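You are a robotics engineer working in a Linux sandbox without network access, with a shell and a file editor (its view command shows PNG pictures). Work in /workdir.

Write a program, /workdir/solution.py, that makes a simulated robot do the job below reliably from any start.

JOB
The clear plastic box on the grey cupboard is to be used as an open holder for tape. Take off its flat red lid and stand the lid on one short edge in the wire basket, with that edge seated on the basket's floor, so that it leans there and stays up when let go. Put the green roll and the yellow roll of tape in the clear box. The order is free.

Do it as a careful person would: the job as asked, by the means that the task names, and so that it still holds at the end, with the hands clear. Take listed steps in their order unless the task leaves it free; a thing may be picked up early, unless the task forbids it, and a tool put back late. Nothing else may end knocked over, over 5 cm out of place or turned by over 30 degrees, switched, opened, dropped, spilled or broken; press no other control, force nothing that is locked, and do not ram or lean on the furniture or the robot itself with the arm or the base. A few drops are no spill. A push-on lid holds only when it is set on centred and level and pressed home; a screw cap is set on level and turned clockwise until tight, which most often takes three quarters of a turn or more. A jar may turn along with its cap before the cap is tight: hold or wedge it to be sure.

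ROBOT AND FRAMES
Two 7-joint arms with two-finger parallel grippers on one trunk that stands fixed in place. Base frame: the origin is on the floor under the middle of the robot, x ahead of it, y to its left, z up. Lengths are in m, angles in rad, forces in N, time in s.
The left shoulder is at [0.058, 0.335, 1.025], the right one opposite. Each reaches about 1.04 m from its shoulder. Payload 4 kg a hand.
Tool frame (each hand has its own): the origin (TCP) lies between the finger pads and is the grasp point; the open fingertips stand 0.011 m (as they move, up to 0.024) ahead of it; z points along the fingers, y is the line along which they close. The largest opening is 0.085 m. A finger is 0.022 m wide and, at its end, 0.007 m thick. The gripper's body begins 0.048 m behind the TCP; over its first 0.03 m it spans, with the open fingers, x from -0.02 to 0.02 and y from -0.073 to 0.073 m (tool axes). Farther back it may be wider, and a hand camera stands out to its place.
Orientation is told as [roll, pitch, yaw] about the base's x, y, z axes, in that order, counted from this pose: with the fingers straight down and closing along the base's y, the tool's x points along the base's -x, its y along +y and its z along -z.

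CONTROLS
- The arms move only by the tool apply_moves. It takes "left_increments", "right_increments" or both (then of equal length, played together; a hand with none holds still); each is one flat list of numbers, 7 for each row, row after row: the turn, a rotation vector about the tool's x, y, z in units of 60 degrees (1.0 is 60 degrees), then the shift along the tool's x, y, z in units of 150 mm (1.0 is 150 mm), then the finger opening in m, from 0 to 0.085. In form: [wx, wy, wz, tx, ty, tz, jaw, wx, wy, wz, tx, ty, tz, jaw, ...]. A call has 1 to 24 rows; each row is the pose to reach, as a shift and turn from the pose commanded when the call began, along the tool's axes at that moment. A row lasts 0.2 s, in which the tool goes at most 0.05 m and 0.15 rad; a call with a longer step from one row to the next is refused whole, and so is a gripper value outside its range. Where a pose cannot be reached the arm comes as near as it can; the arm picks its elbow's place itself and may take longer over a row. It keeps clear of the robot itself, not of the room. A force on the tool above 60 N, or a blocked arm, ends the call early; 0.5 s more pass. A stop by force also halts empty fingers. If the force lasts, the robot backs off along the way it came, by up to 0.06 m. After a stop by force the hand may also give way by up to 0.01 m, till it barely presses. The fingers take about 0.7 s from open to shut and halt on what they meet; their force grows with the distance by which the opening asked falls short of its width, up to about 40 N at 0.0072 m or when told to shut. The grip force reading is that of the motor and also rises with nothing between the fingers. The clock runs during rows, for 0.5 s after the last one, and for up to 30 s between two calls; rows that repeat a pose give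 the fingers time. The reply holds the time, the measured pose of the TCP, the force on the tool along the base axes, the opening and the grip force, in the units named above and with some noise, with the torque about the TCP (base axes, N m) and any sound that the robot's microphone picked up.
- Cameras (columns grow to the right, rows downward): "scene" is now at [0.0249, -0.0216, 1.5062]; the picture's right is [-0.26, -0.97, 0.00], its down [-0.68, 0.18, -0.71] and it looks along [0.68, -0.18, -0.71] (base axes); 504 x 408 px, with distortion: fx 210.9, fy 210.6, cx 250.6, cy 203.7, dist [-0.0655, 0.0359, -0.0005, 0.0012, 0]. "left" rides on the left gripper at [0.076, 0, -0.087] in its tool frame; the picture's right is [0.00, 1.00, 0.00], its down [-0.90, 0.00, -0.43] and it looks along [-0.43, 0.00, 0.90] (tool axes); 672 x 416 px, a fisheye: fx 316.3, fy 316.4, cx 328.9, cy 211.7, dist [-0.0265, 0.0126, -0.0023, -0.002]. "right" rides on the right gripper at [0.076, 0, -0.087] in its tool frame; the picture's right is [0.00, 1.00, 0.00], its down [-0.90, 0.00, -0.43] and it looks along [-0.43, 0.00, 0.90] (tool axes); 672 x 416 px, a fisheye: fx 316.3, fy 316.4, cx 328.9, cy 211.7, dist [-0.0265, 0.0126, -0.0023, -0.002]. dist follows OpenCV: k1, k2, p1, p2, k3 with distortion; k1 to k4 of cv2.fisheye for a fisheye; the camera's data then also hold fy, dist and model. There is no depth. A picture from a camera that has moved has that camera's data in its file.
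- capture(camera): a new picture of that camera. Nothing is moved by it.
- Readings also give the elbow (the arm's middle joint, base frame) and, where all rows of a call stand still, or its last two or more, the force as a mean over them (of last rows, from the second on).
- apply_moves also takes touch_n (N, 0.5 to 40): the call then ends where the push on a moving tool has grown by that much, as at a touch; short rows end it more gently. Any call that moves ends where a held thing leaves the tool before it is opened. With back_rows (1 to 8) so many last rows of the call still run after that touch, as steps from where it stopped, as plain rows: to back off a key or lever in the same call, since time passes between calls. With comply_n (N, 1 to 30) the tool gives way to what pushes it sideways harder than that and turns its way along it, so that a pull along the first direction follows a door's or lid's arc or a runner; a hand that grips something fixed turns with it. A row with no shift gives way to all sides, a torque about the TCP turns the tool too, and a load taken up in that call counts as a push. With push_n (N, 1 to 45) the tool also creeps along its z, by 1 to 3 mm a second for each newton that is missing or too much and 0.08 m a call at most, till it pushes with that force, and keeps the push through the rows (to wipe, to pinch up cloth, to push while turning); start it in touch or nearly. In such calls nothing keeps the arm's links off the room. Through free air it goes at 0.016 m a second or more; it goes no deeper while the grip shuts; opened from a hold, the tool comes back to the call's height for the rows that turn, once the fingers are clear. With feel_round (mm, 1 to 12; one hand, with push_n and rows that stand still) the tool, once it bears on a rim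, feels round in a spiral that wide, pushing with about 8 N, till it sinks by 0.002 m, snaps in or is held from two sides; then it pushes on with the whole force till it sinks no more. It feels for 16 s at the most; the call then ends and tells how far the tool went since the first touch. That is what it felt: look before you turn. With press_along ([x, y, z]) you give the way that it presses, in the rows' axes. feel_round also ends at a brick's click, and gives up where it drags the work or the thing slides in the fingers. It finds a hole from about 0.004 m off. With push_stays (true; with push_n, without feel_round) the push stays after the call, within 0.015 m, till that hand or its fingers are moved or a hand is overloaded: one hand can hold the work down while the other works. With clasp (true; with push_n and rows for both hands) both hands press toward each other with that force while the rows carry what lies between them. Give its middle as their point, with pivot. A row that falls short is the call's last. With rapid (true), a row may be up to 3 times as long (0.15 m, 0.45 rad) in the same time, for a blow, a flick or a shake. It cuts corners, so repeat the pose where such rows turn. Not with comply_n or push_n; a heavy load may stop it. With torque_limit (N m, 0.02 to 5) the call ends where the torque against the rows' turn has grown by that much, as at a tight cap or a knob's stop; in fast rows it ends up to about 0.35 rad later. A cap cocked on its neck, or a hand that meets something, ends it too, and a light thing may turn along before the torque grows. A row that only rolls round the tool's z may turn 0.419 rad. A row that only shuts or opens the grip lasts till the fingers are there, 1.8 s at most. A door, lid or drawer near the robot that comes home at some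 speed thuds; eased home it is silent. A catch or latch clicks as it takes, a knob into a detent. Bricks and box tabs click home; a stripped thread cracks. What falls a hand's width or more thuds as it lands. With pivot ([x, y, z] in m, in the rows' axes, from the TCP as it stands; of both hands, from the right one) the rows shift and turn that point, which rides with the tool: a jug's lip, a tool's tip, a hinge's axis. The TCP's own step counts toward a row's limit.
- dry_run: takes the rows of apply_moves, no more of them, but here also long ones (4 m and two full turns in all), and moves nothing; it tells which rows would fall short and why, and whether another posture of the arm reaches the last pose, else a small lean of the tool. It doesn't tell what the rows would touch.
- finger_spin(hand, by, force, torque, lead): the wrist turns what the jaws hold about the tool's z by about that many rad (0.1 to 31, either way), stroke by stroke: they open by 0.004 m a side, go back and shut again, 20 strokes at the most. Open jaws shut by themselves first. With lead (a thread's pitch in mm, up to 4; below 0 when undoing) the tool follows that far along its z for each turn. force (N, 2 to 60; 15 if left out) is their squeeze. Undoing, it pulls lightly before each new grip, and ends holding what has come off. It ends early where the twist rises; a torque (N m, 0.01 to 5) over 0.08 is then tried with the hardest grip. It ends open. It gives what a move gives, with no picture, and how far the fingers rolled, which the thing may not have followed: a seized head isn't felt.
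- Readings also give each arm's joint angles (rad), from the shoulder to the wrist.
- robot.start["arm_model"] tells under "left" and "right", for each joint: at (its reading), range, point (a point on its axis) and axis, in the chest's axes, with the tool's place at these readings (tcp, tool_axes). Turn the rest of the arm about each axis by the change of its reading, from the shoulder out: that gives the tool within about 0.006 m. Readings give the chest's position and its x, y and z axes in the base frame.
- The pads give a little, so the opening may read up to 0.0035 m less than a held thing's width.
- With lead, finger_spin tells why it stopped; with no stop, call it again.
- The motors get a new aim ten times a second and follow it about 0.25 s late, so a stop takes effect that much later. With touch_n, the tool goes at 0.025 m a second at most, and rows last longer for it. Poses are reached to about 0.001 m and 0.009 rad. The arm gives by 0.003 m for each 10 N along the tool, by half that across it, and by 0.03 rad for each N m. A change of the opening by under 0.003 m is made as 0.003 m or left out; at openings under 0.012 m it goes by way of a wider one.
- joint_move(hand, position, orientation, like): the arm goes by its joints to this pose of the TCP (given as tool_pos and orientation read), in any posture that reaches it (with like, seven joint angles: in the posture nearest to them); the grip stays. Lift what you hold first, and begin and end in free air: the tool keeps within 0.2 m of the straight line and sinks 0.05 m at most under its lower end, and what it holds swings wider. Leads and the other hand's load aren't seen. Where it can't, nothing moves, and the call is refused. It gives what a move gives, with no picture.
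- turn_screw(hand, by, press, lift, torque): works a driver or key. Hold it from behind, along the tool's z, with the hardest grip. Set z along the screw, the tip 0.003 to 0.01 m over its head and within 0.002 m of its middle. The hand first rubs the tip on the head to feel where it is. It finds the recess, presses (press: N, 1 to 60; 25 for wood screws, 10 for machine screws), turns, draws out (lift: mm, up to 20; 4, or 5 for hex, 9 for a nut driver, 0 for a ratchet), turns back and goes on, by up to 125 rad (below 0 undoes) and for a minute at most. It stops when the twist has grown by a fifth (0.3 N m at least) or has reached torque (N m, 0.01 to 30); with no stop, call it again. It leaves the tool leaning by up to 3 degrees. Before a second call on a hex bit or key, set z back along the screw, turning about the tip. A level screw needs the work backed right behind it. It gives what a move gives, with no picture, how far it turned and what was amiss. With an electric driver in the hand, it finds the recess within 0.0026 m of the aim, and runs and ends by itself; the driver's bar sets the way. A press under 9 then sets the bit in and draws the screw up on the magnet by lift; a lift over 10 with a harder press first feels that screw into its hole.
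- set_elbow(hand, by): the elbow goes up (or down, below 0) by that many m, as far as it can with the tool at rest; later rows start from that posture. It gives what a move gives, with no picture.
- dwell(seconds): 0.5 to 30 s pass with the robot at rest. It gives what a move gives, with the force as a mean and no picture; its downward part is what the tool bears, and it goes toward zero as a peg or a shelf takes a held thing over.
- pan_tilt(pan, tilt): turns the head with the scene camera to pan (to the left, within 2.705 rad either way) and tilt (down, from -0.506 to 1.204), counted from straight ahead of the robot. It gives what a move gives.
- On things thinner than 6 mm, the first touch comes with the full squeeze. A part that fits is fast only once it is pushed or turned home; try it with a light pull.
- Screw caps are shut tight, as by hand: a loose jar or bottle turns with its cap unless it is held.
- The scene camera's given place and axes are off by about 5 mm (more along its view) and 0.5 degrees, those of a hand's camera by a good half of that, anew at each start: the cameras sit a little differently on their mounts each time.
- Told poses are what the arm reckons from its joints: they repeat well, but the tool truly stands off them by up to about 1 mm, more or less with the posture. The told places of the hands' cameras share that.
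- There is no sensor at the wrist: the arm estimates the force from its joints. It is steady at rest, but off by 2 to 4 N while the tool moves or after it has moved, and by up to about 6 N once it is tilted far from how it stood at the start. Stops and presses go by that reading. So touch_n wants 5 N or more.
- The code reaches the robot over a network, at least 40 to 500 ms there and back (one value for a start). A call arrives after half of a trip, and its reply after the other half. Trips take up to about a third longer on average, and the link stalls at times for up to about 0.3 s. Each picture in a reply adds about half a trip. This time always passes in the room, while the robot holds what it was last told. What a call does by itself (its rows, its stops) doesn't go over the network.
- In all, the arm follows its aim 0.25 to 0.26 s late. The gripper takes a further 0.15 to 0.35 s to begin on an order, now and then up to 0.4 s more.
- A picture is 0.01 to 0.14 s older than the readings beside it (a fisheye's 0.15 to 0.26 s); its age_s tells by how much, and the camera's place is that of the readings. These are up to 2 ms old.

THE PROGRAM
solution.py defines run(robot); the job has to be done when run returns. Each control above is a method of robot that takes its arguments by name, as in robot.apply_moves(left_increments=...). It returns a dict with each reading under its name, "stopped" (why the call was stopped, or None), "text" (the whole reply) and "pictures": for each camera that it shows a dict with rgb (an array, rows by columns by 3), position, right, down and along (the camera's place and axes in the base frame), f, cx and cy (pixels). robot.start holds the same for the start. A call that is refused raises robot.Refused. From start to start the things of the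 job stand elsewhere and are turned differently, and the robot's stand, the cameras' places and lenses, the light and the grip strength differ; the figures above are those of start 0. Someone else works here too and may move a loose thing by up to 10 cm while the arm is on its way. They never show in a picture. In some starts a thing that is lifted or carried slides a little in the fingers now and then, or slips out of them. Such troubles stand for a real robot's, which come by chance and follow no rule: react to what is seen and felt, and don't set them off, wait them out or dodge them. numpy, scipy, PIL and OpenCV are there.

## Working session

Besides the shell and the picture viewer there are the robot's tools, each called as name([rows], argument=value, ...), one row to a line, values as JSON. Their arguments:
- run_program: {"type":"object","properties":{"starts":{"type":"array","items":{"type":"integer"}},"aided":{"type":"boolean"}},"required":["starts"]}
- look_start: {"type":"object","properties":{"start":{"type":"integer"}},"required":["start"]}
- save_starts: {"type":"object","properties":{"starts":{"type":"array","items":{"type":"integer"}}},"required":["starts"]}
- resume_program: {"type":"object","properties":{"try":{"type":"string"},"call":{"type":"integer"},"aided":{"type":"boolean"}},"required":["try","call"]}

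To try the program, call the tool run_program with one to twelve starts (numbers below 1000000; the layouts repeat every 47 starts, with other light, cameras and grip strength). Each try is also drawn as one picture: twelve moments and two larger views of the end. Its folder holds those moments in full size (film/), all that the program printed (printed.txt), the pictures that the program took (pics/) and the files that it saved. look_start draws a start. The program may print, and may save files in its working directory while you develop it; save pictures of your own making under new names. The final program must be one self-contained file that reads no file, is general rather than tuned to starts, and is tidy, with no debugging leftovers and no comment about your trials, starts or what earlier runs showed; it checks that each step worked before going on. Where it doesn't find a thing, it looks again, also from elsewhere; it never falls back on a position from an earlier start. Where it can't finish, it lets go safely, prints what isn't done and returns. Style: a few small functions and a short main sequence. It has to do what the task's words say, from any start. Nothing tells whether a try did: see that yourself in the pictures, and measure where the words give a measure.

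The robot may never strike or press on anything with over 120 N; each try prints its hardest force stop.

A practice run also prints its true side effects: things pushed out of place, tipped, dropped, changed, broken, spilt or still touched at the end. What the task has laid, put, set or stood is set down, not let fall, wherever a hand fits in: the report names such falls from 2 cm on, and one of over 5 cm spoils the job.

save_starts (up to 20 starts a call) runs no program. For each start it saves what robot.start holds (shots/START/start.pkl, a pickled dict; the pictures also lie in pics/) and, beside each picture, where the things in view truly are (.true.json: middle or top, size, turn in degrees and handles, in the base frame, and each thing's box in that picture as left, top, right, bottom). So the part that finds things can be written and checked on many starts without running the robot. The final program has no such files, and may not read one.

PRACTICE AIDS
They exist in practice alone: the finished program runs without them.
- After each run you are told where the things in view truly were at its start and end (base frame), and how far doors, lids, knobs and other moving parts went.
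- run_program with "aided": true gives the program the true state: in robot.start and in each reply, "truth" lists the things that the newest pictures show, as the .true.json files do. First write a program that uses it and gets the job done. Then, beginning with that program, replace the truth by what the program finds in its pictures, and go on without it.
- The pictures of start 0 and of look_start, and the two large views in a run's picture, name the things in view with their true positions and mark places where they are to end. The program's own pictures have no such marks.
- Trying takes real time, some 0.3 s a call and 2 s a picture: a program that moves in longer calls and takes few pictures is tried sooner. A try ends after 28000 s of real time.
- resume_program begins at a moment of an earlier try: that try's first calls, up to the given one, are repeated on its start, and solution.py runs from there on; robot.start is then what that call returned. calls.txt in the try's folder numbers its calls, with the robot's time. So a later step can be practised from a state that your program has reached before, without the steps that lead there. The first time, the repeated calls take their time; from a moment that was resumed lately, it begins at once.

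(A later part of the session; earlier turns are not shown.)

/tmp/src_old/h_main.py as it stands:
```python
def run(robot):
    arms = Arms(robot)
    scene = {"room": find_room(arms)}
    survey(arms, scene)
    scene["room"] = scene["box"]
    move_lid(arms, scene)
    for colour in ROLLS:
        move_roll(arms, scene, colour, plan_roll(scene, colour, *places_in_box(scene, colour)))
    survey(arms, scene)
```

```bash
cd /workdir && cat src/g_lid.py src/h_main.py; cat dev/wrap.py dev/build.sh
```

```text
# ---------------------------------------------------------------- the lid

LID_BALLS = np.array([[x, y, -0.012, 0.018] for x in (-0.072, -0.036, 0, 0.036, 0.072) for y in (-0.032, 0, 0.032)])
BASKET_BALLS = np.array([[0.028, 0, 0.015, 0.045], [-0.028, 0, 0.015, 0.045],
                         [0, 0.018, 0.048, 0.018], [0, -0.018, 0.048, 0.018]])
# The hand comes down behind the box's end and slides in under the lid, which is wider than the fingers open.
HOLD = np.array([shift(x, 0, z) @ aim(0, 20) for x, z in ((-0.105, 0.1), (-0.105, 0.04), (-0.052, 0.022))])
NEARER = shift(-0.03)
LID_GRIPS = [shift(0.05, side * 0.021, -0.0085) @ aim(-side * (90 + angle), 0, roll) @ shift(z=-tip(0.017))
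             for side in (1, -1) for angle in (0, 15, 30, 45) for roll in (90, -90)]
MEETINGS = np.array([shift(x, y, z) @ turn("zy", yaw, roll) for x, y, z, yaw, roll in product(
    (-0.28, -0.2, -0.12, -0.04), (0.04, 0.1, 0.16, 0.3), (0.15, 0.22), range(0, 360, 15), range(0, 360, 45))])

# The handle halves the basket, so the lid's foot goes into one half and turns to its diagonal on the way down.
# Each stage: the middle of the foot in the basket's frame (mm), then yaw, lean and tilt in the lid's own plane.
# The stages: over the basket, over its rim, inside it, seated, and pressed on.
WAY_IN = np.array([[40.4, -12.4, 75, -113, 9, -10.5], [40.4, -12.4, 40, -113, 9, -10.5],
                   [40.3, -10.2, 29, -116, 9, -10.5], [38, -13.5, 20.5, -121, 9, -10.5], [38, -13.5, 16, -121, 9, -10.5]])
MIRRORED = WAY_IN * [1, -1, 1, -1, 1, -1] + [0, 0, 0, 180, 0, 0]
UPRIGHT = pose((0, 0, 0.085), np.array([[0, 1, 0], [0, 0, 1], [1, 0, 0]]))
WAYS_IN = [np.array([half @ shift(*row[:3] / 1000) @ turn("zxy", *row[3:]) @ UPRIGHT for row in rows])
           for half in (np.eye(4), HALF_TURN) for rows in (WAY_IN, MIRRORED)]


def blocks_hold(scene, colour, margin=0.006):
    holds = scene["box"] @ np.vstack([HOLD, NEARER @ HOLD])
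    return clearance(holds, hand_balls(OPEN), {colour: scene[colour]}).min() < margin


def pinch(along, pitch, depth=0.005):
    """The tool's pose on the lid's long edge, pitched down, with the lower fingertip that deep under the skirt."""
    return shift(along, 0.049 - depth, -0.0175) @ aim(-90, pitch, -90) @ shift(0, 0.0085, -tip(0.017))


def plans_to_open(scene):
    """Ways to peel the lid off the held box: cost, the lift of the box where the left hand lacks room, and its grip."""
    holds = scene["box"] @ HOLD
    if reaches("right", holds).all() and clearance(holds, hand_balls(OPEN), scene, "lid", "box", *ROLLS).min() > 0.004:
        for height, along, pitch in product(np.arange(0, 0.11, 0.01), (-0.025, 0), (12, 18)):
            grip = pinch(along, pitch)
            tools = shift(z=height) @ scene["box"] @ LID_ON_BOX @ np.array([grip @ shift(z=-0.03), grip])
            if reaches("left", tools).all() and clearance(tools, hand_balls(0.03), scene, "lid", "box").min() > 0.006:
                return [(5 * height + strain("right", holds).max() + strain("left", tools).max(), shift(z=height), grip)]
    return []


def place_for_box(scene, home):
    """Where the opened box is set down: a little nearer if it is so far off that a hand hardly gets into it."""
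    nearer = scene["box"] @ NEARER
    far = min(norm(scene["box"][:2, 3] - SHOULDER[hand][:2]) for hand in HANDS) > 0.8
    free = clearance(nearer @ HOLD, hand_balls(OPEN), scene, "lid", "box").min() > 0.004
    return nearer if far and free and near(nearer, home, 0.04) else scene["box"]


def check_held(arms, hand):
    require(0.012 < arms.width(hand) < 0.024, "the lid is not between the fingers")


def gauge(arms, hand, grip, pictures, spread=IN_HAND):
    """The pose of the held lid as the pictures show it."""
    check_held(arms, hand)
    lid = follow(pictures, "red", LID, arms.tool(hand) @ inv(grip), spread)
    require(lid is not None, "the lid is not seen in the hand")
    note("gauge", (difference(arms.tool(hand) @ inv(grip), lid) * [1e3, 1e3, 1e3, 57.3, 57.3, 57.3]).round(1))  #D
    return lid


def peel_off(arms, scene, tool):
    """The left hand pinches the lid's edge and pulls it up and a little outward until it bears no load.

    A fingertip that reaches too deep catches under the box's flange; then it tries again less deep.
    """
    outward, depth, pull, popped = -tool[:2, 2] / norm(tool[:2, 2]), 0, 0.028, False
    arms.grip("left", 0.03)
    arms.travel("left", scene, tool @ shift(z=-0.03), tool)
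    for _ in range(5):
        low, out, high = (shift(*outward * (way - depth), z) @ tool for way, z in ((0, 0), (0.003, 0.012), (0.003, pull)))
        arms.move("left", low, step=0.004)
        arms.grip("left", 0)
        check_held(arms, "left")
        unloaded = arms.force("left")[2]
        arms.feel("left", out, high, step=0.003)
        popped |= "pop" in arms.readings.get("heard", "")
        note("PEEL", depth, pull, popped, arms.force("left")[2] - unloaded, arms.width("left"))  #D
        if arms.width("left") < 0.012:
            depth += 0.0015
        elif arms.force("left")[2] > unloaded - 6:
            return arms.move("left", shift(z=0.02) @ high, step=0.005)
        else:
            arms.feel("left", shift(z=0.002) @ low, step=0.003)
            depth, pull = (depth - 0.0015, pull) if popped else (depth - 0.0007, pull + 0.008)
        arms.grip("left", 0.03)
    raise Failed("the lid does not come off")


def take_off_lid(arms, scene, place):
    """The right hand holds the box while the left one peels the lid off. Returns that hand and its grip."""
    lift, grip = cheapest(plans_to_open(scene), "the box is out of reach")
    slide = place @ inv(scene["box"])
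    arms.travel("right", scene, *scene["box"] @ HOLD)
    lid = follow([arms.picture(hand) for hand in HANDS], "red", LID, scene["box"] @ LID_ON_BOX, IN_HAND)
    require(lid is not None and near(box_under(lid), scene["box"], 0.008, 4), "the box is no longer there")
    holds = box_under(lid) @ HOLD
    arms.move("right", *holds[1:], step=0.005, touch_n=15)
    require(0.07 < arms.grip("right", 0) < 0.083, "the fingers missed the box")
    arms.move("right", lift @ holds[2], step=0.01)
    lid = follow([arms.picture(hand) for hand in HANDS], "red", LID, lift @ lid, IN_HAND)
    require(lid is not None and near(lid @ inv(LID_ON_BOX) @ HOLD[2], arms.tool("right"), 0.01, 5), "the box slipped")
    note("open", lift[2, 3], grip[0, 3], grip[2, 2], "off grip", difference(lid, arms.tool("right"))[:3] * 1e3)  #D
    peel_off(arms, scene, lid @ grip)
    scene["box"] = slide @ box_under(lid)
    del scene["lid"]
    if not near(slide, lift, 0.001):
        arms.feel("right", shift(z=0.003) @ slide @ holds[2], step=0.005, touch_n=15)
        arms.feel("right", slide @ holds[2], step=0.002, touch_n=8)
    arms.grip("right", OPEN)
    arms.move("right", *slide @ holds[1::-1], step=0.012)
    return "left", grip


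def plans_to_stand(scene, holder="left", held=None):
    """Ways to stand the lid in the basket: cost, hand, grip and the lid's way in. Each handover adds to the cost."""
    for hand, grip, way in product(HANDS, LID_GRIPS, WAYS_IN):
        tools = scene["basket"] @ way @ grip
        tools = np.array([*tools, tools[-1] @ BACK])
        if norm(to_wrist(hand, tools), axis=1).max() < REACH and reaches(hand, tools).all():
            room = clearance(tools, hand_balls(0.06), scene, "lid").min()
            beside = clearance(scene["basket"] @ way[-1:], LID_BALLS, scene, "lid", "basket", "room")[0]
            handovers = 1 if hand != holder else 0 if grip is held else 2
            cost = strain(hand, tools).max() - 40 * min(room, 0.03) - 40 * min(beside, 0.015) - 0.5 * tools[-1, 2, 0]
            if room > 0.008:
                yield cost + (-3, 0, 0.6)[handovers], hand, grip, way


def meetings(scene, giver, now, grip, wanted):
    """For each wanted grip of the other hand, the cheapest handover: cost, lid's pose, giver's grip, taker's grip."""
    taker, balls, lids = OTHER[giver], hand_balls(0.045), scene["room"] @ MEETINGS
    lids = lids[reaches(giver, lids @ grip) & reaches(giver, lids @ grip @ BACK)]
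    lids = lids[np.minimum(clearance(lids @ grip, balls, scene), clearance(lids, LID_BALLS, scene)) > 0.02]
    ways = difference(now, lids @ grip)
    costs = 2 * norm(ways[:, :3], axis=1) + norm(ways[:, 3:], axis=1) + strain(giver, lids @ grip)
    costs += ~inside(CUPBOARD, apply(inv(scene["room"]), lids[:, :3, 3]) * [1, 1, 0.5], -0.07)
    for new, twist in product(wanted, (np.eye(4), HALF_TURN)):
        apart, tools = between_hands([twist @ new], 0.045, grip, 0.045)[0], lids @ twist @ new
        able = (apart > 0.012) & reaches(taker, tools) & reaches(taker, tools @ BACK)
        able[able] = np.minimum(clearance(tools[able], balls, scene), clearance(tools[able] @ BACK, balls, scene)) > 0.02
        if able.any():
            total = np.where(able, costs + strain(taker, tools) - 40 * min(apart, 0.02), np.inf)
            yield total.min(), lids[total.argmin()] @ twist, twist @ grip, new


def plans_to_hand_over(scene, giver, now, grip, hand, wanted):
    """Next handovers on the way to that hand and grip; a hand changes its own grip by way of the other one."""
    if giver != hand:
        return meetings(scene, giver, now, grip, [wanted])
    return [(cost + 0.7 * back[0], lid, old, new) for cost, lid, old, new in meetings(scene, giver, now, grip, LID_GRIPS)
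            for back in meetings(scene, OTHER[giver], lid @ new, new, [wanted])]


def hand_over(arms, scene, giver, plans, later):
    """Passes the lid to the other hand, which is to take it through the later poses. Returns that hand and its grip."""
    taker, (lid, grip, new) = OTHER[giver], cheapest(plans, "the lid cannot change hands")
    note("handover", apply(inv(scene["room"]), lid[:3, 3]), lid[:3, 0], lid[:3, 2], between_hands([new], 0.045, grip, 0.045))  #D
    ready = lid @ new @ BACK
    arms.travel(taker, scene, lifted(taker, ready, OVER_ALL), ready, lid @ new, *(stage @ new for stage in later))
    arms.carry(giver, scene, placed(LID_BALLS, inv(grip)), lid @ grip)
    lid = gauge(arms, giver, grip, [arms.picture(hand) for hand in HANDS], LOOSE)
    arms.grip(taker, 0.045)
    arms.move(taker, lid @ new @ BACK)
    arms.move(taker, lid @ new, step=0.012)
    arms.grip(taker, 0)
    check_held(arms, taker)
    arms.grip(giver, 0.045)
    arms.move(giver, arms.tool(giver) @ BACK, step=0.02)
    arms.grip(giver, OPEN)
    arms.rest(giver, scene)
    return taker, new


def sight_basket(arms, scene, hand, grip, way):
    """Holds the lid over the basket and looks at both. Returns the true grip, or None if the basket has been moved."""
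    load, lids = placed(LID_BALLS, inv(grip)), scene["basket"] @ way
    arms.carry(hand, scene, load, lifted(hand, lids[0] @ grip, TOP + 0.105, load), *lids @ grip)
    across = np.cross([0, 0, 1], lids[0, :3, 3] - SHOULDER[hand]) * SENSE[hand][0]
    look_at(arms, {**scene, "lid": arms.tool(hand) @ inv(grip)}, OTHER[hand], lids[-1, :3, 3], 0.3,
            lambda views: np.abs(views[:, :3, 2] @ lids[-1, :3, 2]) - views[:, 2, 2] - 2 * (views[:, :3, 2] @ across > 0))
    pictures, before = [arms.picture(OTHER[hand]), arms.picture(hand)], scene["basket"]
    lid = gauge(arms, hand, grip, pictures)
    places = (before[:3, 3], basket_guess(pictures[0], scene["room"]))
    basket = best_fit([fit_basket(pictures[0], place) for place in places], 1.2)
    require(basket is not None, "the basket is not seen")
    scene["basket"] = basket @ turn("z", 180 * (basket[:, 0] @ before[:, 0] < 0))
    return inv(lid) @ arms.tool(hand) if near(scene["basket"], before, 0.008, 5) else None


def stand_lid(arms, scene, hand, grip, way):
    """Seats the lid in the basket and opens the fingers around it. If it does not stay up, it is lifted out again."""
    def look():
        return [arms.picture(camera, placed(BASKET_BALLS, scene["basket"])) for camera in HANDS]

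    tools = scene["basket"] @ way @ grip
    if not arms.feel(hand, *tools[:3], step=0.003, touch_n=8):
        arms.feel(hand, *tools[3:], step=0.0008, touch_n=5)
    seated = gauge(arms, hand, grip, look())
    in_basket("felt", scene["basket"], arms.tool(hand) @ inv(grip))  #D
    in_basket("seen", scene["basket"], seated)  #D
    if seated[2, 3] < TOP + way[3, 2, 3] + 0.0025 and near(seated, scene["basket"] @ way[3], 0.007, 4):
        arms.grip(hand, 0.021, 0.028, 0.038, 0.05, 0.06)
        lid = follow(look(), "red", LID, seated, LOOSE)
        in_basket("open", scene["basket"], lid)  #D
        if lid is not None and near(lid, seated, 0.009, 6.5):
            scene["lid"] = lid
            arms.move(hand, arms.tool(hand) @ BACK, step=0.008)
            arms.grip(hand, OPEN)
            return True
        arms.grip(hand, 0.04, 0.025, 0)
    arms.feel(hand, shift(z=0.008) @ arms.tool(hand), tools[0], step=0.005)
    return False


def place_lid(arms, scene, holder, grip):
    """Takes the held lid to the basket, changing hands as needed."""
    for _ in range(8):
        hand, wanted, way = cheapest(plans_to_stand(scene, holder, grip), "the basket is out of reach")
        if hand != holder or wanted is not grip:
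            plans = plans_to_hand_over(scene, holder, arms.tool(holder), grip, hand, wanted)
            holder, grip = hand_over(arms, scene, holder, plans, scene["basket"] @ way if hand != holder else [])
            continue
        true_grip = sight_basket(arms, scene, hand, grip, way)
        if true_grip is not None and stand_lid(arms, scene, hand, true_grip, way):
            return
        arms.rest(OTHER[hand], scene)
    raise Failed("the lid does not stay up")


# ---------------------------------------------------------------- bringing things into reach

SHOVES = [turn("z", way) @ shift(far) @ turn("z", yaw - way) for far, way, yaw in product(
    (0, 0.018, 0.035), range(0, 360, 45), range(-21, 22, 7)) if far or not way]


def handle_grips():
    """Ways to pinch the bar of the basket's handle: the tool's poses on the way there."""
    for along, yaw, pitch in product((0.012, -0.012), range(0, 360, 10), (25, 32, 40, 50)):
        axes = aim(yaw, pitch)
        roll = np.degrees(np.arctan(axes[1, 1] / (axes[1, 0] + 1e-9)))
        grip = shift(0, along, 0.0585) @ aim(yaw, pitch, roll) @ shift(z=0.012 - tip(0.003))
        yield np.array([grip @ BACK, grip])


def plans_to_shove(scene, name, home, then):
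    """Small slides of a thing, near its home, after which there are plans: cost, name, hand, way, opening, goal."""
    ways, opening, size = ([HOLD], OPEN, 1) if name == "box" else (handle_grips(), 0.022, 0.72)
    others = {key: scene[key] for key in scene if key != name and (name, key) != ("box", "lid")}
    body = placed(LID_BALLS * [size, size, 0, 1], shift(z=0.02))

    def free(hand, tools):
        return reaches(hand, tools).all() and clearance(tools, hand_balls(opening), others).min() > 0.004

    takes = [(hand, way) for hand, way in product(HANDS, ways) if free(hand, scene[name] @ way)]
    for goal in (scene[name] @ shove for shove in SHOVES if takes):
        if near(goal, home, 0.038, 23) and clearance(goal[None], body, others)[0] > 0:
            costs = [plan[0] for plan in then({**others, name: goal, "lid": goal @ LID_ON_BOX} if name == "box" else {**scene, name: goal})]
            effort = norm(difference(home, goal) * [10, 10, 0, 0, 0, 1])
            for hand, way in takes if costs else []:
                if free(hand, goal @ way):
                    yield min(costs) + effort + strain(hand, scene[name] @ way).max(), name, hand, way, opening, goal


def shove(arms, scene, homes, then):
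    """Slides and turns the basket, or else the box, a little so that a step that had no plans gets some."""
    for name in ("basket", "box"):
        plans = list(plans_to_shove(scene, name, homes.get(name, scene[name]), then))
        if plans:
            break
    name, hand, way, opening, goal = cheapest(plans, "the next thing to take is out of reach")
    note("shove", name, hand, difference(scene[name], goal) * [1e3, 1e3, 1e3, 57.3, 57.3, 57.3])  #D
    homes.setdefault(name, scene[name])
    tools = scene[name] @ way
    arms.rest(OTHER[hand], scene)
    arms.grip(hand, opening)
    arms.travel(hand, scene, *tools, *goal @ way[::-1])
    arms.move(hand, *tools[1:], step=0.005, touch_n=10)
    require(opening - 0.021 < arms.grip(hand, 0) < opening - 0.002, f"the fingers missed the {name}")
    arms.move(hand, shift(z=0.002) @ tools[-1], shift(z=0.002) @ goal @ way[-1], goal @ way[-1], step=0.005, touch_n=15)
    scene[name] = goal
    arms.grip(hand, opening)
    arms.move(hand, *goal @ way[-2::-1], step=0.012)
    arms.rise(hand)
    arms.grip(hand, OPEN)


# ---------------------------------------------------------------- the job

def undone(scene):
    """The parts of the job that the scene does not show as done."""
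    rolls = [f"the {colour} roll is not in the box" for colour in ROLLS if not is_stored(scene, colour)]
    return rolls if is_standing(scene) else ["the lid is not standing in the basket", *rolls]


def set_aside(arms, scene, homes, colour):
    if any(plans_to_set_aside(scene, colour)):
        move_roll(arms, scene, colour, plans_to_set_aside(scene, colour))
    else:
        shove(arms, scene, homes, lambda moved: plans_to_set_aside(moved, colour))


def open_box(arms, scene, homes):
    """Takes the lid to the basket, or does one thing that has to come before that."""
    for colour in ROLLS:
        if blocks_hold(scene, colour):
            return set_aside(arms, scene, homes, colour)
    for plans in (plans_to_open, plans_to_stand):
        if not any(plans(scene)):
            return shove(arms, scene, homes, plans)
    box = place_for_box(scene, homes.get("box", scene["box"]))
    way = cheapest(plans_to_stand(scene), "the basket is out of reach")[-1]
    for colour in ROLLS:
        if not any(plans_to_store({**scene, "box": box, "lid": scene["basket"] @ way[-1]}, colour)):
            return set_aside(arms, scene, homes, colour)
    return place_lid(arms, scene, *take_off_lid(arms, scene, box))


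def next_step(arms, scene, homes):
    if is_standing(scene):
        colour = next(colour for colour in ROLLS if not is_stored(scene, colour))
        move_roll(arms, scene, colour, list(plans_to_store(scene, colour)) or plans_to_set_aside(scene, colour))
    elif is_closed(scene):
        open_box(arms, scene, homes)
    else:
        raise Failed("the lid has fallen")


def run(robot):
    arms, scene, homes, troubles = Arms(robot), {}, {}, []
    for _ in range(20):
        try:
            if not scene:
                scene["room"] = find_room(arms)
                survey(arms, scene)
                if near(scene["room"], scene["box"], 0.03, 8):
                    scene["room"] = scene["box"]
            else:
                survey(arms, scene)
            if not undone(scene):
                break
            next_step(arms, scene, homes)
        except Failed as trouble:
            print("Trouble:", trouble)
            note("TROUBLE", trouble)  #D
            troubles.append(str(trouble))
            for hand in HANDS:
                arms.let_go(hand)
            if troubles.count(str(trouble)) > 1:
                break
    print("Not done: " + "; ".join(undone(scene)) if undone(scene) else "The job is done.")

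# ======== dev wrapper
import traceback, pickle, time
np.set_printoptions(suppress=True,linewidth=250,precision=4)
_LOG=open('trace.txt','w'); _PICS=[]; TEST={}
def note(*a): print('#',*[round(float(x),3) if isinstance(x,float) else x for x in a],file=_LOG,flush=True)
def in_basket(tag,basket,lid):
    if lid is None: return note(tag,None)
    L=inv(basket)@lid@inv(UPRIGHT); x=np.r_[L[:3,3]*1e3,Rotation.from_matrix(L[:3,:3]).as_euler('ZXY',degrees=True)]
    if x[0]<0: x=x*[-1,-1,1,1,1,1]+[0,0,0,180,0,0]
    x[3]=(x[3]+180)%360-180
    if x[3]>-90: x=x*[1,-1,1,-1,1,-1]+[0,0,0,-180,0,0]
    note('INBASKET',tag,x.round(1))
def note_scene(scene,missing):
    r=inv(scene['room']); note('SCENE',' '.join(f"{k}{((r@v)[:3,3]*1e3).round().astype(int).tolist()}y{heading((r@v)[:,0]):.0f}z{v[2,2]:.2f}" for k,v in scene.items() if k!='room'),'missing',missing or '')
class _Proxy:
    def __init__(s,r): s.r=r; s.start=r.start; s.Refused=r.Refused; s.n=0; s.last={}
    def __getattr__(s,name):
        def f(**k):
            s.n+=1; st=traceback.extract_stack(); where='>'.join(x.name for x in st[:-1] if x.filename==st[-1].filename and x.name not in('run','call','<listcomp>','<genexpr>'))
            try: r=getattr(s.r,name)(**k)
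            except s.r.Refused as e: print(s.n,name,where,'REFUSED',e,file=_LOG,flush=True); raise
            h=k.get('hand') or k.get('camera') or ('left' if 'left_increments' in k else 'right' if 'right_increments' in k else None)
            o=f"{s.n} t{r.get('t')} {where} {h}"
            if name=='dry_run': o+=' '+r['text']
            elif name=='capture': _PICS.append((s.n,h,r['pictures'][h],r.get('truth'))); o+=f' PIC{len(_PICS)}'
            elif h: o+=f" p{r[h+'_tool_pos']} F{r[h+'_wrist_force']} w{r[h+'_grip_width']} g{r[h+'_gripper_force']} q{np.round(r[h+'_joint angles'],1).tolist()}".replace(', ',',')
            if 'like' in k and np.abs(np.array(k['like'])-r[h+'_joint angles']).max()>0.5: o+=f" UNLIKE{np.round(k['like'],1).tolist()}"
            if r.get('stopped'): o+=' STOP '+str(r['stopped'])[:160]
            x={a:b for a,b in r.items() if a not in s.start and a not in('truth','taken') and 'mean force' not in a and 'joints allow' not in a and name!='dry_run'}
            if x: o+=' X'+str(x)[:200]
            if name!='dwell' or x: print(o,file=_LOG,flush=True)
            for t in r.get('truth') or []:
                if t['name'] in('lid','store box','wire basket','insulating tape'):
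                    v=f"{t['centre']} y{t['yaw']} t{t['tilt']} {t['foot_top_z']}"; L=s.last.setdefault(t['name'],[])
                    w=np.r_[np.array(t['centre'])*1e3,t['yaw']*('tape' not in t['name']),t['tilt']]
                    if all(np.abs(w-o).max()>1.5 for o in L[-3 if 'tape' in t['name'] else -1:]) or (name=='capture' and t['name'] in TEST.get('always',())): print('     =',t['name'],v,file=_LOG,flush=True); L.append(w)
            if r.get('truth'): TEST['truth']={t['name']:t for t in r['truth']}
            return {a:b for a,b in r.items() if a!='truth'}
        return f
_run=run
def run(robot):
    try: _setup(robot); _run(_Proxy(robot))
    except Exception as e:
        traceback.print_exc(file=_LOG); _LOG.flush(); print('EXC',repr(e)[:200])
    finally: pickle.dump(_PICS,open('pics.pkl','wb')); note('cpu',time.process_time())
def _setup(robot): pickle.dump(dict(robot.start),open('start.pkl','wb'))
def resumed(robot,**jaw):
    a=Arms.__new__(Arms); a.robot=robot; a.readings=robot.start; a.jaw={h:jaw.get(h,OPEN) for h in HANDS}; a.mount={}; a.call('dwell',seconds=1.5); a.ordered={h:a.tool(h) for h in HANDS}; return a
def brief(arms):
    t=TEST['truth']; return ' | '.join(f"{t[k]['centre']} t{t[k]['tilt']} {t[k]['foot_top_z']}" for k in('lid','store box'))+f" FL{arms.readings['left_wrist_force']} FR{arms.readings['right_wrist_force']} w{arms.width('left')}"
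#!/bin/bash
cd /workdir
if [ "$1" = final ]; then cat src/*.py | grep -v '#D$' > solution.py; else cat src/*.py dev/wrap.py "$@" > solution.py; fi
python -m py_compile solution.py && wc -l solution.py
```

```bash
cd /workdir && cat dev/x4.py dev/ed.py dev/sum.py dev/tr.sh dev/t2.py dev/env.py; ls; ls runs 2>/dev/null | tail -5
```

```text
def _run(robot):
    arms=Arms(robot); scene={"room":find_room(arms)}; survey(arms,scene); box=scene['box']; lift,=cheapest(plans_to_open(scene),'x')
    arms.travel("right",scene,*box@HOLD); lid=follow([arms.picture(h) for h in HANDS],'red',LID,box@LID_ON_BOX,IN_HAND); box=box_under(lid)
    arms.move("right",*box@HOLD[1:],step=0.005); arms.grip("right",0)
    F=lambda h:np.array(arms.readings[h+'_wrist_force'])
    P=lambda y,z=0,pitch=0: shift(0,y,z-0.0085)@aim(-90,pitch,-90)@shift(z=-tip(0.017))
    def rel():
        t=TEST['truth']; d=(np.array(t['lid']['centre'])-t['store box']['centre'])@box[:3,:3]*1e3; return f"{d[1]:.0f},{d[2]-29:.0f}t{t['lid']['tilt']}"
    arms.grip("left",0.03); first=True
    for depth in TRIALS:
        arms.move('right',lift@box@HOLD[2],step=0.01); lid=lift@box@LID_ON_BOX
        if first: arms.travel("left",scene,lid@P(0.065),lid@P(0.042))
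        else: arms.move('left',lid@P(0.1,0.03),lid@P(0.065))
        first=False
        lid=follow([arms.picture('left')],'red',LID,lid,IN_HAND); T=TEST['truth']['lid']
        e=(lid[:3,3]-T['centre'])@box[:3,:3]*1e3-[0,0,8.5]
        arms.move("left",lid@P(0.049-depth/1e3),step=0.004); w=arms.grip('left',0); F0=F('left'); out=[]
        true=49-((arms.tool('left')@[0,0,tip(0.017),1])[:3]-TEST['truth']['lid']['centre'])@box[:3,1]*1e3
        err=difference(arms.ordered['left'],arms.tool('left'))[:3]*1e3
        for z in (6,12,18,24,30,36):
            if arms.width('left')<0.01: break
            arms.feel('left',lid@P(0.049-depth/1e3+min(z/4e3,0.004),z/1e3),step=0.003); f=(F('left')-F0)@box[:3,:3]
            out.append(f"[{f[1]:.0f},{f[2]:.0f}N {rel()}{' '+arms.readings['heard'] if 'heard' in arms.readings else ''}]")
            if z>=24 and f[2]>-4: break
        note('RES',depth,'true',round(true,1),'vis',e.round(1),'ctl',err.round(1),w,*out,arms.width('left'),'boxtilt',TEST['truth']['store box']['tilt'])
        arms.feel('left',lid@P(0.049-depth/1e3,0.02),lid@P(0.049-depth/1e3,0.002),step=0.003,touch_n=12)
        arms.grip('left',0.03); arms.feel('left',lid@P(0.08),step=0.01); arms.feel('right',box@HOLD[2],step=0.005); arms.grip('right',OPEN)
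        top=box@LID_ON_BOX@aim(-90,45,-90)@shift(z=-tip(0)); arms.grip('left',0)
        arms.feel('left',lid@P(0.08,0.04),shift(z=0.05)@top,shift(z=0.015)@top); arms.feel('left',shift(z=-0.02)@top,step=0.002,touch_n=30); note('RES press',rel(),arms.readings.get('heard'))
        arms.feel('left',shift(z=0.05)@top,lid@P(0.1,0.04)); arms.grip('left',0.03); arms.grip('right',0)
TRIALS=[5,4.5,5.5,6,4,6.5,3.5,3]
def sub(f,*pairs):
    p=f'/workdir/{f}.py'; s=open(p).read()
    for a,b in zip(pairs[::2],pairs[1::2]):
        assert s.count(a)==1,(f,a,s.count(a)); s=s.replace(a,b)
    open(p,'w').write(s)
def block(f,start,end,new):
    p=f'/workdir/{f}.py'; s=open(p).read(); a=s.index(start); b=s.index(end,a+1) if end else len(s); open(p,'w').write(s[:a]+new+s[b:])
import sys,re,glob
import numpy as np
for d in sorted(sum((glob.glob(f'/workdir/runs/{a}*') for a in sys.argv[1:]),[]),key=lambda d:(d.split('_start')[0],int(d.split('start')[1]))):
    out=[]
    for l in open(d+'/trace.txt'):
        l=l.strip().replace('np.float64','').replace('array','')
        if l.startswith('# PEEL'): p=l.split(); out.append(f'PEEL({p[2]},{p[4][0]},{float(p[5]):.0f}N,{p[6]})')
        elif l.startswith('# TROUBLE'): out.append('!!'+l[10:90])
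        elif l.startswith('# gauge'): g=np.array(l[9:-1].split(),float); out.append(f'g{np.linalg.norm(g[:3]):.0f}/{np.linalg.norm(g[3:]):.0f}')
        elif l.startswith('# INBASKET') and 'felt' not in l: out.append(l.split()[2][0]+(str(np.round(np.array(l[l.index('[')+1:-1].split(),float)).astype(int).tolist()).replace(' ','') if '[' in l else 'None'))
        elif l.startswith('# shove'): out.append(' '.join(l.split()[1:4]))
        elif l.startswith('# EV'): out.append(l[5:])
        elif l.startswith('# roll plan'): out.append(l.split()[3][0]+'/'+l.split()[4][0])
        elif 'missing {' in l: out.append(l[l.index('missing'):])
        elif 'REFUSED' in l: out.append('REFUSED@'+l.split()[0])
        elif ' STOP ' in l and not ('as much as was asked' in l and re.search('stand_lid|let_go|take_off_lid>feel|move_roll>feel',l)): out.append(f"STOP@{l.split()[0]}:{'>'.join(l.split()[2].split('>')[-4:-1])}:{l[l.index('):')+3:][:28]}")
        elif l.startswith('Traceback'): out.append('TRACEBACK')
        if "'heard'" in l and "'pop'" not in l: out.append('heard@'+l.split()[0]+l[l.index("'heard'")+7:][:14])
    print(d.split('/')[-1],' '.join(out))
#!/bin/bash
sed 's/next_step>//; s/open_box>//; s/>move>feel/>mv/; s/np.float64//g; s/array//g; s/take_off_lid>/tol>/; s/place_lid>/pl>/; s/; the commanded pose is now the measured one//; s/stopped in row/row/' /workdir/runs/$1/trace.txt | { if [ -z "$Q" ]; then sed 's/ q\[[^]]*\]//'; else cat; fi; } | cut -c1-${2:-190}
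exec(open('/workdir/dev/env.py').read())
LOG=[]
def move_roll(arms,scene,colour,plans):
    plans=list(plans); hand,grip,opening,width,pick,place=cheapest(plans,f'{colour} out of reach'); g=place@inv(grip); scene[colour]=flat(g[:3,3])
    LOG.append(f"{'store' if is_stored(scene,colour) else 'ASIDE'}:{colour[0]}/{hand[0]}{'W' if width>.03 else ''}/{min(p[0] for p in plans):.1f}/t{np.degrees(np.arccos(min(g[2,2],1))):.0f}")
def shove(arms,scene,homes,then):
    for name in("basket","box"):
        plans=list(plans_to_shove(scene,name,homes.get(name,scene[name]),then))
        if plans: break
    name,hand,way,opening,goal=cheapest(plans,f'no shove for {then.__name__}'); homes.setdefault(name,scene[name]); d=difference(scene[name],goal); LOG.append(f"SHOVE:{name}/{hand[0]}/{norm(d[:3])*1e3:.0f}/{d[5]*57.3:.0f}"); scene[name]=goal; scene['lid']=scene['box']@LID_ON_BOX
def take_off_lid(arms,scene,place):
    lift,grip=cheapest(plans_to_open(scene),'open'); LOG.append(f'lift{lift[2,3]*1e3:.0f}/{grip[0,3]*1e3:.0f}/p{-np.degrees(np.arcsin(grip[2,2])):.0f}'+'N'*(place is not scene['box'])); del scene['lid']; scene['box']=place; return 'left',grip
def place_lid(arms,scene,holder,grip):
    now=shift(z=.05)@scene['box']@LID_ON_BOX@grip
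    for _ in range(5):
        hand,wanted,way=cheapest(plans_to_stand(scene,holder,grip),'stand')
        if hand==holder and wanted is grip: break
        lid,old,grip=cheapest(plans_to_hand_over(scene,holder,now,grip,hand,wanted),'handover'); holder=OTHER[holder]; now=lid@grip; LOG.append('ho'+str((apply(inv(scene['room']),lid[:3,3])*100).round().astype(int).tolist()).replace(' ',''))
    scene['lid']=scene['basket']@way[3]; LOG.append('stand/'+hand[0])
def play(s,sc):
    LOG.clear(); homes={}; t=time.time()
    try:
        for _ in range(9):
            if not undone(sc): break
            next_step(None,sc,homes)
        else: LOG.append('LOOP')
    except Failed as e: LOG.append(f'FAILED {e}')
    return f"{s} {time.time()-t:.0f}s "+' '.join(LOG)
if __name__=='__main__':
    for s,sc in scenes():
        if len(sys.argv)<2 or str(s) in sys.argv: print(play(s,sc),flush=True)
import sys,time,glob,pickle; sys.path.insert(0,'/workdir/dev')
import traceback
def note(*a): pass
note_scene=note
exec(''.join(open(f).read() for f in sorted(glob.glob('/workdir/src/*.py'))))
np.set_printoptions(suppress=True,linewidth=200,precision=3)
from layouts import layouts
def scenes():
    for s,l in layouts().items():
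        b=flat(l['box']['centre'],l['box']['yaw']); sc=dict(room=b,box=b,lid=b@LID_ON_BOX,basket=flat(l['basket'][0]['centre'],l['basket'][0]['yaw']))
        for n,t in zip(('green','yellow'),l['rolls']): sc[n]=flat(t['centre'])
        yield s,sc
exec(open('/workdir/dev/draw.py').read())
def pics(run):
    s=int(run.split('start')[1]); out=[]
    st=pickle.load(open((glob.glob(f'/workdir/shots/{s}/start.pkl')+[f'/workdir/runs/{run}/start.pkl'])[0],'rb'))
    class R: start=st
    a=Arms(R)
    for n,h,d,t in pickle.load(open(f'/workdir/runs/{run}/pics.pkl','rb')):
        p=Picture(d); p.tool=p.pose@inv(CAMERA); p.screens=placed(hand_balls(OPEN),p.tool); p.pose=p.pose@a.mount.get(h,np.eye(4)); p.truth={x['name']:x for x in t or []}; p.all=t; p.hand=h; p.n=n; p.raw=d['rgb']; out.append(p)
    return [None]+out
__pycache__
dev
ls_true.py
m.png
pics
runs
sheet0.png
sheet12.png
sheet24.png
shots
solution.py
src
start0
040_start4
040_start5
040_start6
040_start7
040_start8
```

View /workdir/start0/pics/000_scene.png

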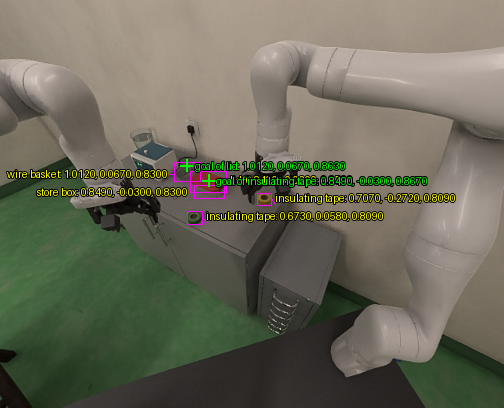

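```bash
cd /workdir && python dev/sum.py 040; dev/tr.sh 040_start3 220 | sed -n '1,200p' | grep -n -i -B3 -A3 'refus\|trouble' | head -70
```

```text
040_start0 PEEL(0,T,-5N,0.017) g9/10 STOP@47:place_lid>hand_over>move:the arm was blocked; the com !!the right hand did not get there: stopped in row 3 (right hand): the arm was blo !!the lid has fallen !!the lid has fallen
040_start1 y/l shove box left PEEL(0,T,-15N,0.018) STOP@85:open_box>take_off_lid>peel_off:the held thing left the tool !!the lid is not between the fingers !!the lid has fallen !!the lid has fallen
040_start3 PEEL(0,T,-14N,0.018) PEEL(-0.002,T,-11N,0.018) STOP@40:open_box>take_off_lid>peel_off:the held thing left the tool PEEL(-0.003,T,-1N,0.0) PEEL(-0.002,T,-5N,0.017) g4/4 REFUSED@72 REFUSED@73 !!the left hand did not get there: out of reach !!the right hand did not get there: out of reach !!the right hand did not get there: out of reach
040_start4 PEEL(0,T,-2N,0.018) g3/3 g6/2 g4/0 g2/0 s[38,-13,19,-121,9,-10] o[44,-11,20,-120,19,-5] g6/5 g2/1 s[37,-13,19,-121,9,-11] o[42,-12,20,-119,19,-6] g8/9 g1/1 s[38,-13,19,-121,9,-10] o[44,-12,20,-120,18,-6] g13/14 g2/0 s[38,-11,19,-121,9,-10] o[36,-13,19,-121,10,-9] g/l g/l g/l g/l g/l g/l g/l g/l g/l y/l REFUSED@543
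040_start5 y/r PEEL(0,T,-1N,0.018) g6/7 g2/2 g2/2 g0/0 s[38,-14,18,-121,9,-11] o[38,-15,18,-121,9,-11] g/r !!the fingers missed the green roll g/r y/r
040_start6 g/r PEEL(0,T,-0N,0.018) g3/2 g2/1 g0/0 s[37,-15,20,-121,9,-11] o[38,-13,19,-121,10,-10] g/r y/l
040_start7 PEEL(0,T,-3N,0.018) g5/7 g3/0 g3/1 g3/1 g2/0 s[38,-15,20,-121,9,-11] o[39,-16,21,-121,10,-11] g/r y/r STOP@149:move_roll>pick_roll>move:the force on the tool change !!the right hand did not get there: stopped in row 18 (right hand): the force on t y/r
040_start8 REFUSED@1 missing {'basket'} missing {'basket'} y/r missing {'basket'} missing {'basket'} shove basket right PEEL(0,T,-1N,0.017) g9/12 g4/2 g5/4 s[42,-7,18,-122,9,-7] o[41,-6,18,-122,9,-7] g/l y/r y/l
040_start20 PEEL(0,T,-5N,0.017) g20/23 STOP@49:place_lid>hand_over>move:the force on the tool passed !!the right hand did not get there: stopped in row 5 (right hand): the force on th STOP@56:let_go:the arm was blocked; the com missing {'basket'} missing {'basket'} missing {'basket'} !!not found: basket missing {'basket'} missing {'basket'} missing {'basket'} !!not found: basket
040_start30 PEEL(0,T,0N,0.018) g3/4 !!the left hand did not get there: out of reach REFUSED@68 REFUSED@69 !!the right hand did not get there: out of reach REFUSED@75 REFUSED@76 !!the right hand did not get there: out of reach
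101-70 tNone pl>sight_basket>carry right every row is in reach
102-71 t139.2 pl>sight_basket>carry>mv right p[0.9323,-0.1143,1.046] F[-3.9,-2.2,-1.2] w0.0163 g35.2
103-     = lid [0.976, -0.148, 1.002] y-71.0 t81 [0.909, 1.094]
104:72 joint_move pl>sight_basket>look_at>travel>swing REFUSED it found no way there; nothing moved
105:73 joint_move pl>sight_basket>look_at>travel>swing REFUSED it found no way there; nothing moved
106-74 t142.6 pl>sight_basket>look_at>travel>swing>mv left p[0.6849,0.1391,1.109] F[-0.8,-1.8,0.6] w0.0848 g0.1 X{'left hand out of reach, approached as far as the arm can': 'row 8 (row 8: the arm would meet the other arm; s
107:# TROUBLE the left hand did not get there: out of reach
108-75 t144.2 let_go>feel left p[0.6851,0.138,1.1093] F[0.1,-0.2,1.9] w0.0848 g0.1
109-76 t145.3 let_go>grip left p[0.6851,0.1381,1.1092] F[0.3,-0.2,1.8] w0.0848 g0.0
110-77 t149.4 let_go>feel right p[0.9325,-0.1148,0.9626] F[-5.1,-2.1,0.5] w0.0163 g36.4
--
120-81 t158.8 let_go>feel right p[0.8821,-0.085,1.0504] F[-1.7,-0.9,-0.5] w0.0312 g0.1 X{'right hand out of reach, approached as far as the arm can': 'row 6 (row 6: the arm would meet the other arm; short by 0.011 m and 0.0 
121-82 t160.7 let_go>grip right p[0.8821,-0.0851,1.0502] F[-1.9,-1.0,-0.4] w0.0851 g0.0
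122-83 t161.6 survey>look_at>travel>rise>mv right p[0.8821,-0.085,1.0502] F[-1.8,-0.9,-0.5] w0.0851 g0.0 X{'right hand out of reach, approached as far as the arm can': 'row 1 (row 1: the arm would meet the other arm; short b
123:# TROUBLE the right hand did not get there: out of reach
124-84 t162.4 let_go>feel left p[0.6848,0.137,1.1092] F[-0.4,0.2,2.1] w0.0848 g0.0
125-85 t163.5 let_go>grip left p[0.6848,0.1371,1.1091] F[-0.6,0.2,2.1] w0.0848 g0.0
126-86 t164.4 let_go>feel right p[0.8821,-0.0851,1.0502] F[-1.9,-0.9,-0.5] w0.0851 g0.0 X{'right hand out of reach, approached as far as the arm can': 'row 1 (row 1: the arm would meet the other arm; short by 0.015 m and 0.0
127-87 t165.5 let_go>grip right p[0.8821,-0.0851,1.0502] F[-1.9,-1.0,-0.5] w0.0851 g0.0
128-88 t166.4 survey>look_at>travel>rise>mv right p[0.882,-0.085,1.0502] F[-1.8,-1.0,-0.5] w0.0851 g0.0 X{'right hand out of reach, approached as far as the arm can': 'row 1 (row 1: the arm would meet the other arm; short by
129:# TROUBLE the right hand did not get there: out of reach
130-89 t167.3 let_go>feel left p[0.6848,0.1371,1.1091] F[-0.6,0.2,2.0] w0.0848 g0.0
131-90 t168.4 let_go>grip left p[0.6848,0.1371,1.1091] F[-0.5,0.6,1.8] w0.0848 g0.1
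132-91 t169.3 let_go>feel right p[0.8821,-0.0851,1.0502] F[-1.9,-1.1,-0.5] w0.0851 g0.0 X{'right hand out of reach, approached as far as the arm can': 'row 1 (row 1: the arm would meet the other arm; short by 0.015 m and 0.0
```

```bash
cd /workdir && nproc && (time python dev/t2.py) 2>&1 | tail -40
```

```text
2
0 1s lift0/-25/p18N ho[-12,16,15] stand/r store:g/r/-2.4/t20 store:y/r/-0.8/t14
1 4s ASIDE:y/l/-3.3/t0 SHOVE:box/l/18/-21 lift0/-25/p12 ho[-4,4,15] ho[-4,4,15] stand/l store:g/l/-2.8/t0 store:y/l/-1.5/t29
2 1s lift0/-25/p12 ho[-4,16,15] stand/r store:g/r/-2.6/t12 store:y/r/-1.3/t17
3 1s lift0/-25/p12N ho[-4,16,15] stand/r store:g/r/-2.5/t14 store:y/r/-1.4/t17
4 3s lift0/-25/p18N ho[-4,10,15] ho[-4,10,15] stand/l store:g/l/-2.2/t20 store:y/l/-0.8/t10
5 1s ASIDE:y/r/-3.3/t0 lift0/-25/p12N ho[-20,10,15] stand/r store:g/r/-2.5/t14 store:y/r/-1.4/t17
6 2s ASIDE:g/r/-3.2/t0 lift0/-25/p12 ho[-4,4,15] stand/r store:g/r/-2.3/t25 store:y/l/-1.4/t14
7 1s lift0/-25/p18 ho[-12,16,15] stand/r store:g/r/-2.6/t12 store:y/r/-1.3/t17
8 3s lift0/-25/p18N ho[-4,10,15] ho[-4,10,15] stand/l store:g/l/-2.2/t20 store:y/l/0.7/t14
9 3s lift0/-25/p12 ho[-4,4,15] ho[-4,4,15] stand/l store:g/l/-2.0/t16 store:y/l/-1.4/t14
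10 3s ASIDE:g/r/-3.2/t0 lift0/-25/p12N ho[-4,10,15] ho[-4,10,15] stand/l store:g/l/-2.2/t20 store:y/l/-0.8/t14
11 1s ASIDE:y/r/-3.2/t0 lift0/-25/p12 ho[-4,16,15] stand/r store:g/r/-1.9/t17 store:y/r/-1.1/t12
12 1s lift0/-25/p12 ho[-20,16,15] stand/r store:g/l/-2.5/t6 store:y/l/-1.1/t12
13 2s ASIDE:g/r/-3.2/t0 lift0/-25/p12 ho[-12,16,15] stand/r store:g/r/-2.6/t14 store:y/r/-1.4/t14
14 3s lift0/-25/p12N ho[-4,10,15] ho[-4,10,15] stand/l store:g/r/-2.6/t18 store:y/r/-1.3/t17
15 4s ASIDE:g/l/-3.3/t0 lift0/-25/p18 ho[-4,4,15] ho[-4,4,15] stand/l store:g/l/-2.5/t6 store:y/l/-1.0/t14
16 4s SHOVE:box/l/0/-21 ASIDE:g/l/-3.1/t0 lift0/-25/p12 ho[-4,4,15] ho[-12,4,15] stand/l store:g/l/-2.8/t0 store:y/l/-1.4/t14
17 1s ASIDE:y/l/-3.3/t0 lift0/-25/p18 ho[-4,16,15] stand/r store:g/r/-2.0/t16 store:y/r/-1.4/t14
18 1s lift0/-25/p12N ho[-4,16,15] stand/r store:g/r/-2.3/t25 store:y/r/-0.8/t14
19 3s ASIDE:g/r/-3.2/t0 lift0/-25/p12N ho[-4,10,15] ho[-4,10,15] stand/l store:g/r/-2.5/t20 store:y/r/-0.8/t14
20 1s lift40/-25/p18 ho[-4,16,15] stand/r store:g/r/-2.6/t18 store:y/r/-0.9/t14
21 1s lift0/-25/p12 ho[-4,16,15] stand/r store:g/l/-1.5/t29 store:y/r/-0.9/t12
22 5s SHOVE:box/r/35/21 ASIDE:g/lW/-2.2/t0 lift0/-25/p12 ho[-4,10,15] ho[-4,10,15] stand/l store:g/r/-2.2/t14 store:y/l/-1.4/t14
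23 1s lift0/-25/p18 ho[-12,16,15] stand/r store:g/r/-2.6/t12 store:y/r/-1.4/t14
24 1s lift0/-25/p12 ho[-12,16,15] stand/r store:g/r/-2.6/t12 store:y/l/-1.4/t14
25 1s ASIDE:y/r/-3.3/t0 lift0/-25/p12 ho[-20,16,15] stand/r store:g/r/-2.5/t14 store:y/r/-1.1/t12
26 3s lift0/-25/p18 ho[-4,10,15] ho[-4,10,15] stand/l store:g/r/-2.6/t18 store:y/r/-1.0/t17
27 1s ASIDE:y/r/-3.2/t0 lift40/-25/p18 ho[-4,16,15] stand/r store:g/l/-2.6/t14 store:y/l/-1.4/t14
28 1s ASIDE:y/r/-3.2/t0 lift0/-25/p12N ho[-4,16,15] stand/r store:g/r/-2.6/t12 store:y/r/-1.3/t17
29 1s ASIDE:y/r/-3.2/t0 lift0/-25/p18 ho[-4,16,15] stand/r store:g/r/-2.6/t14 store:y/r/-1.4/t14
30 3s lift0/-25/p12N ho[-4,10,15] ho[-4,10,15] stand/l store:g/r/-2.6/t12 store:y/r/-1.3/t17
31 1s ASIDE:y/r/-3.2/t0 lift0/-25/p12N ho[-4,16,15] stand/r store:g/r/-2.2/t29 store:y/r/-0.8/t14
32 1s lift0/-25/p12N ho[-20,16,15] stand/r store:g/l/-1.8/t24 store:y/r/-0.8/t14
33 2s lift0/-25/p12 ho[-4,16,15] stand/r store:g/l/-2.6/t14 store:y/l/-1.4/t14

real	1m11.252s
user	1m10.470s
sys	0m0.887s
```

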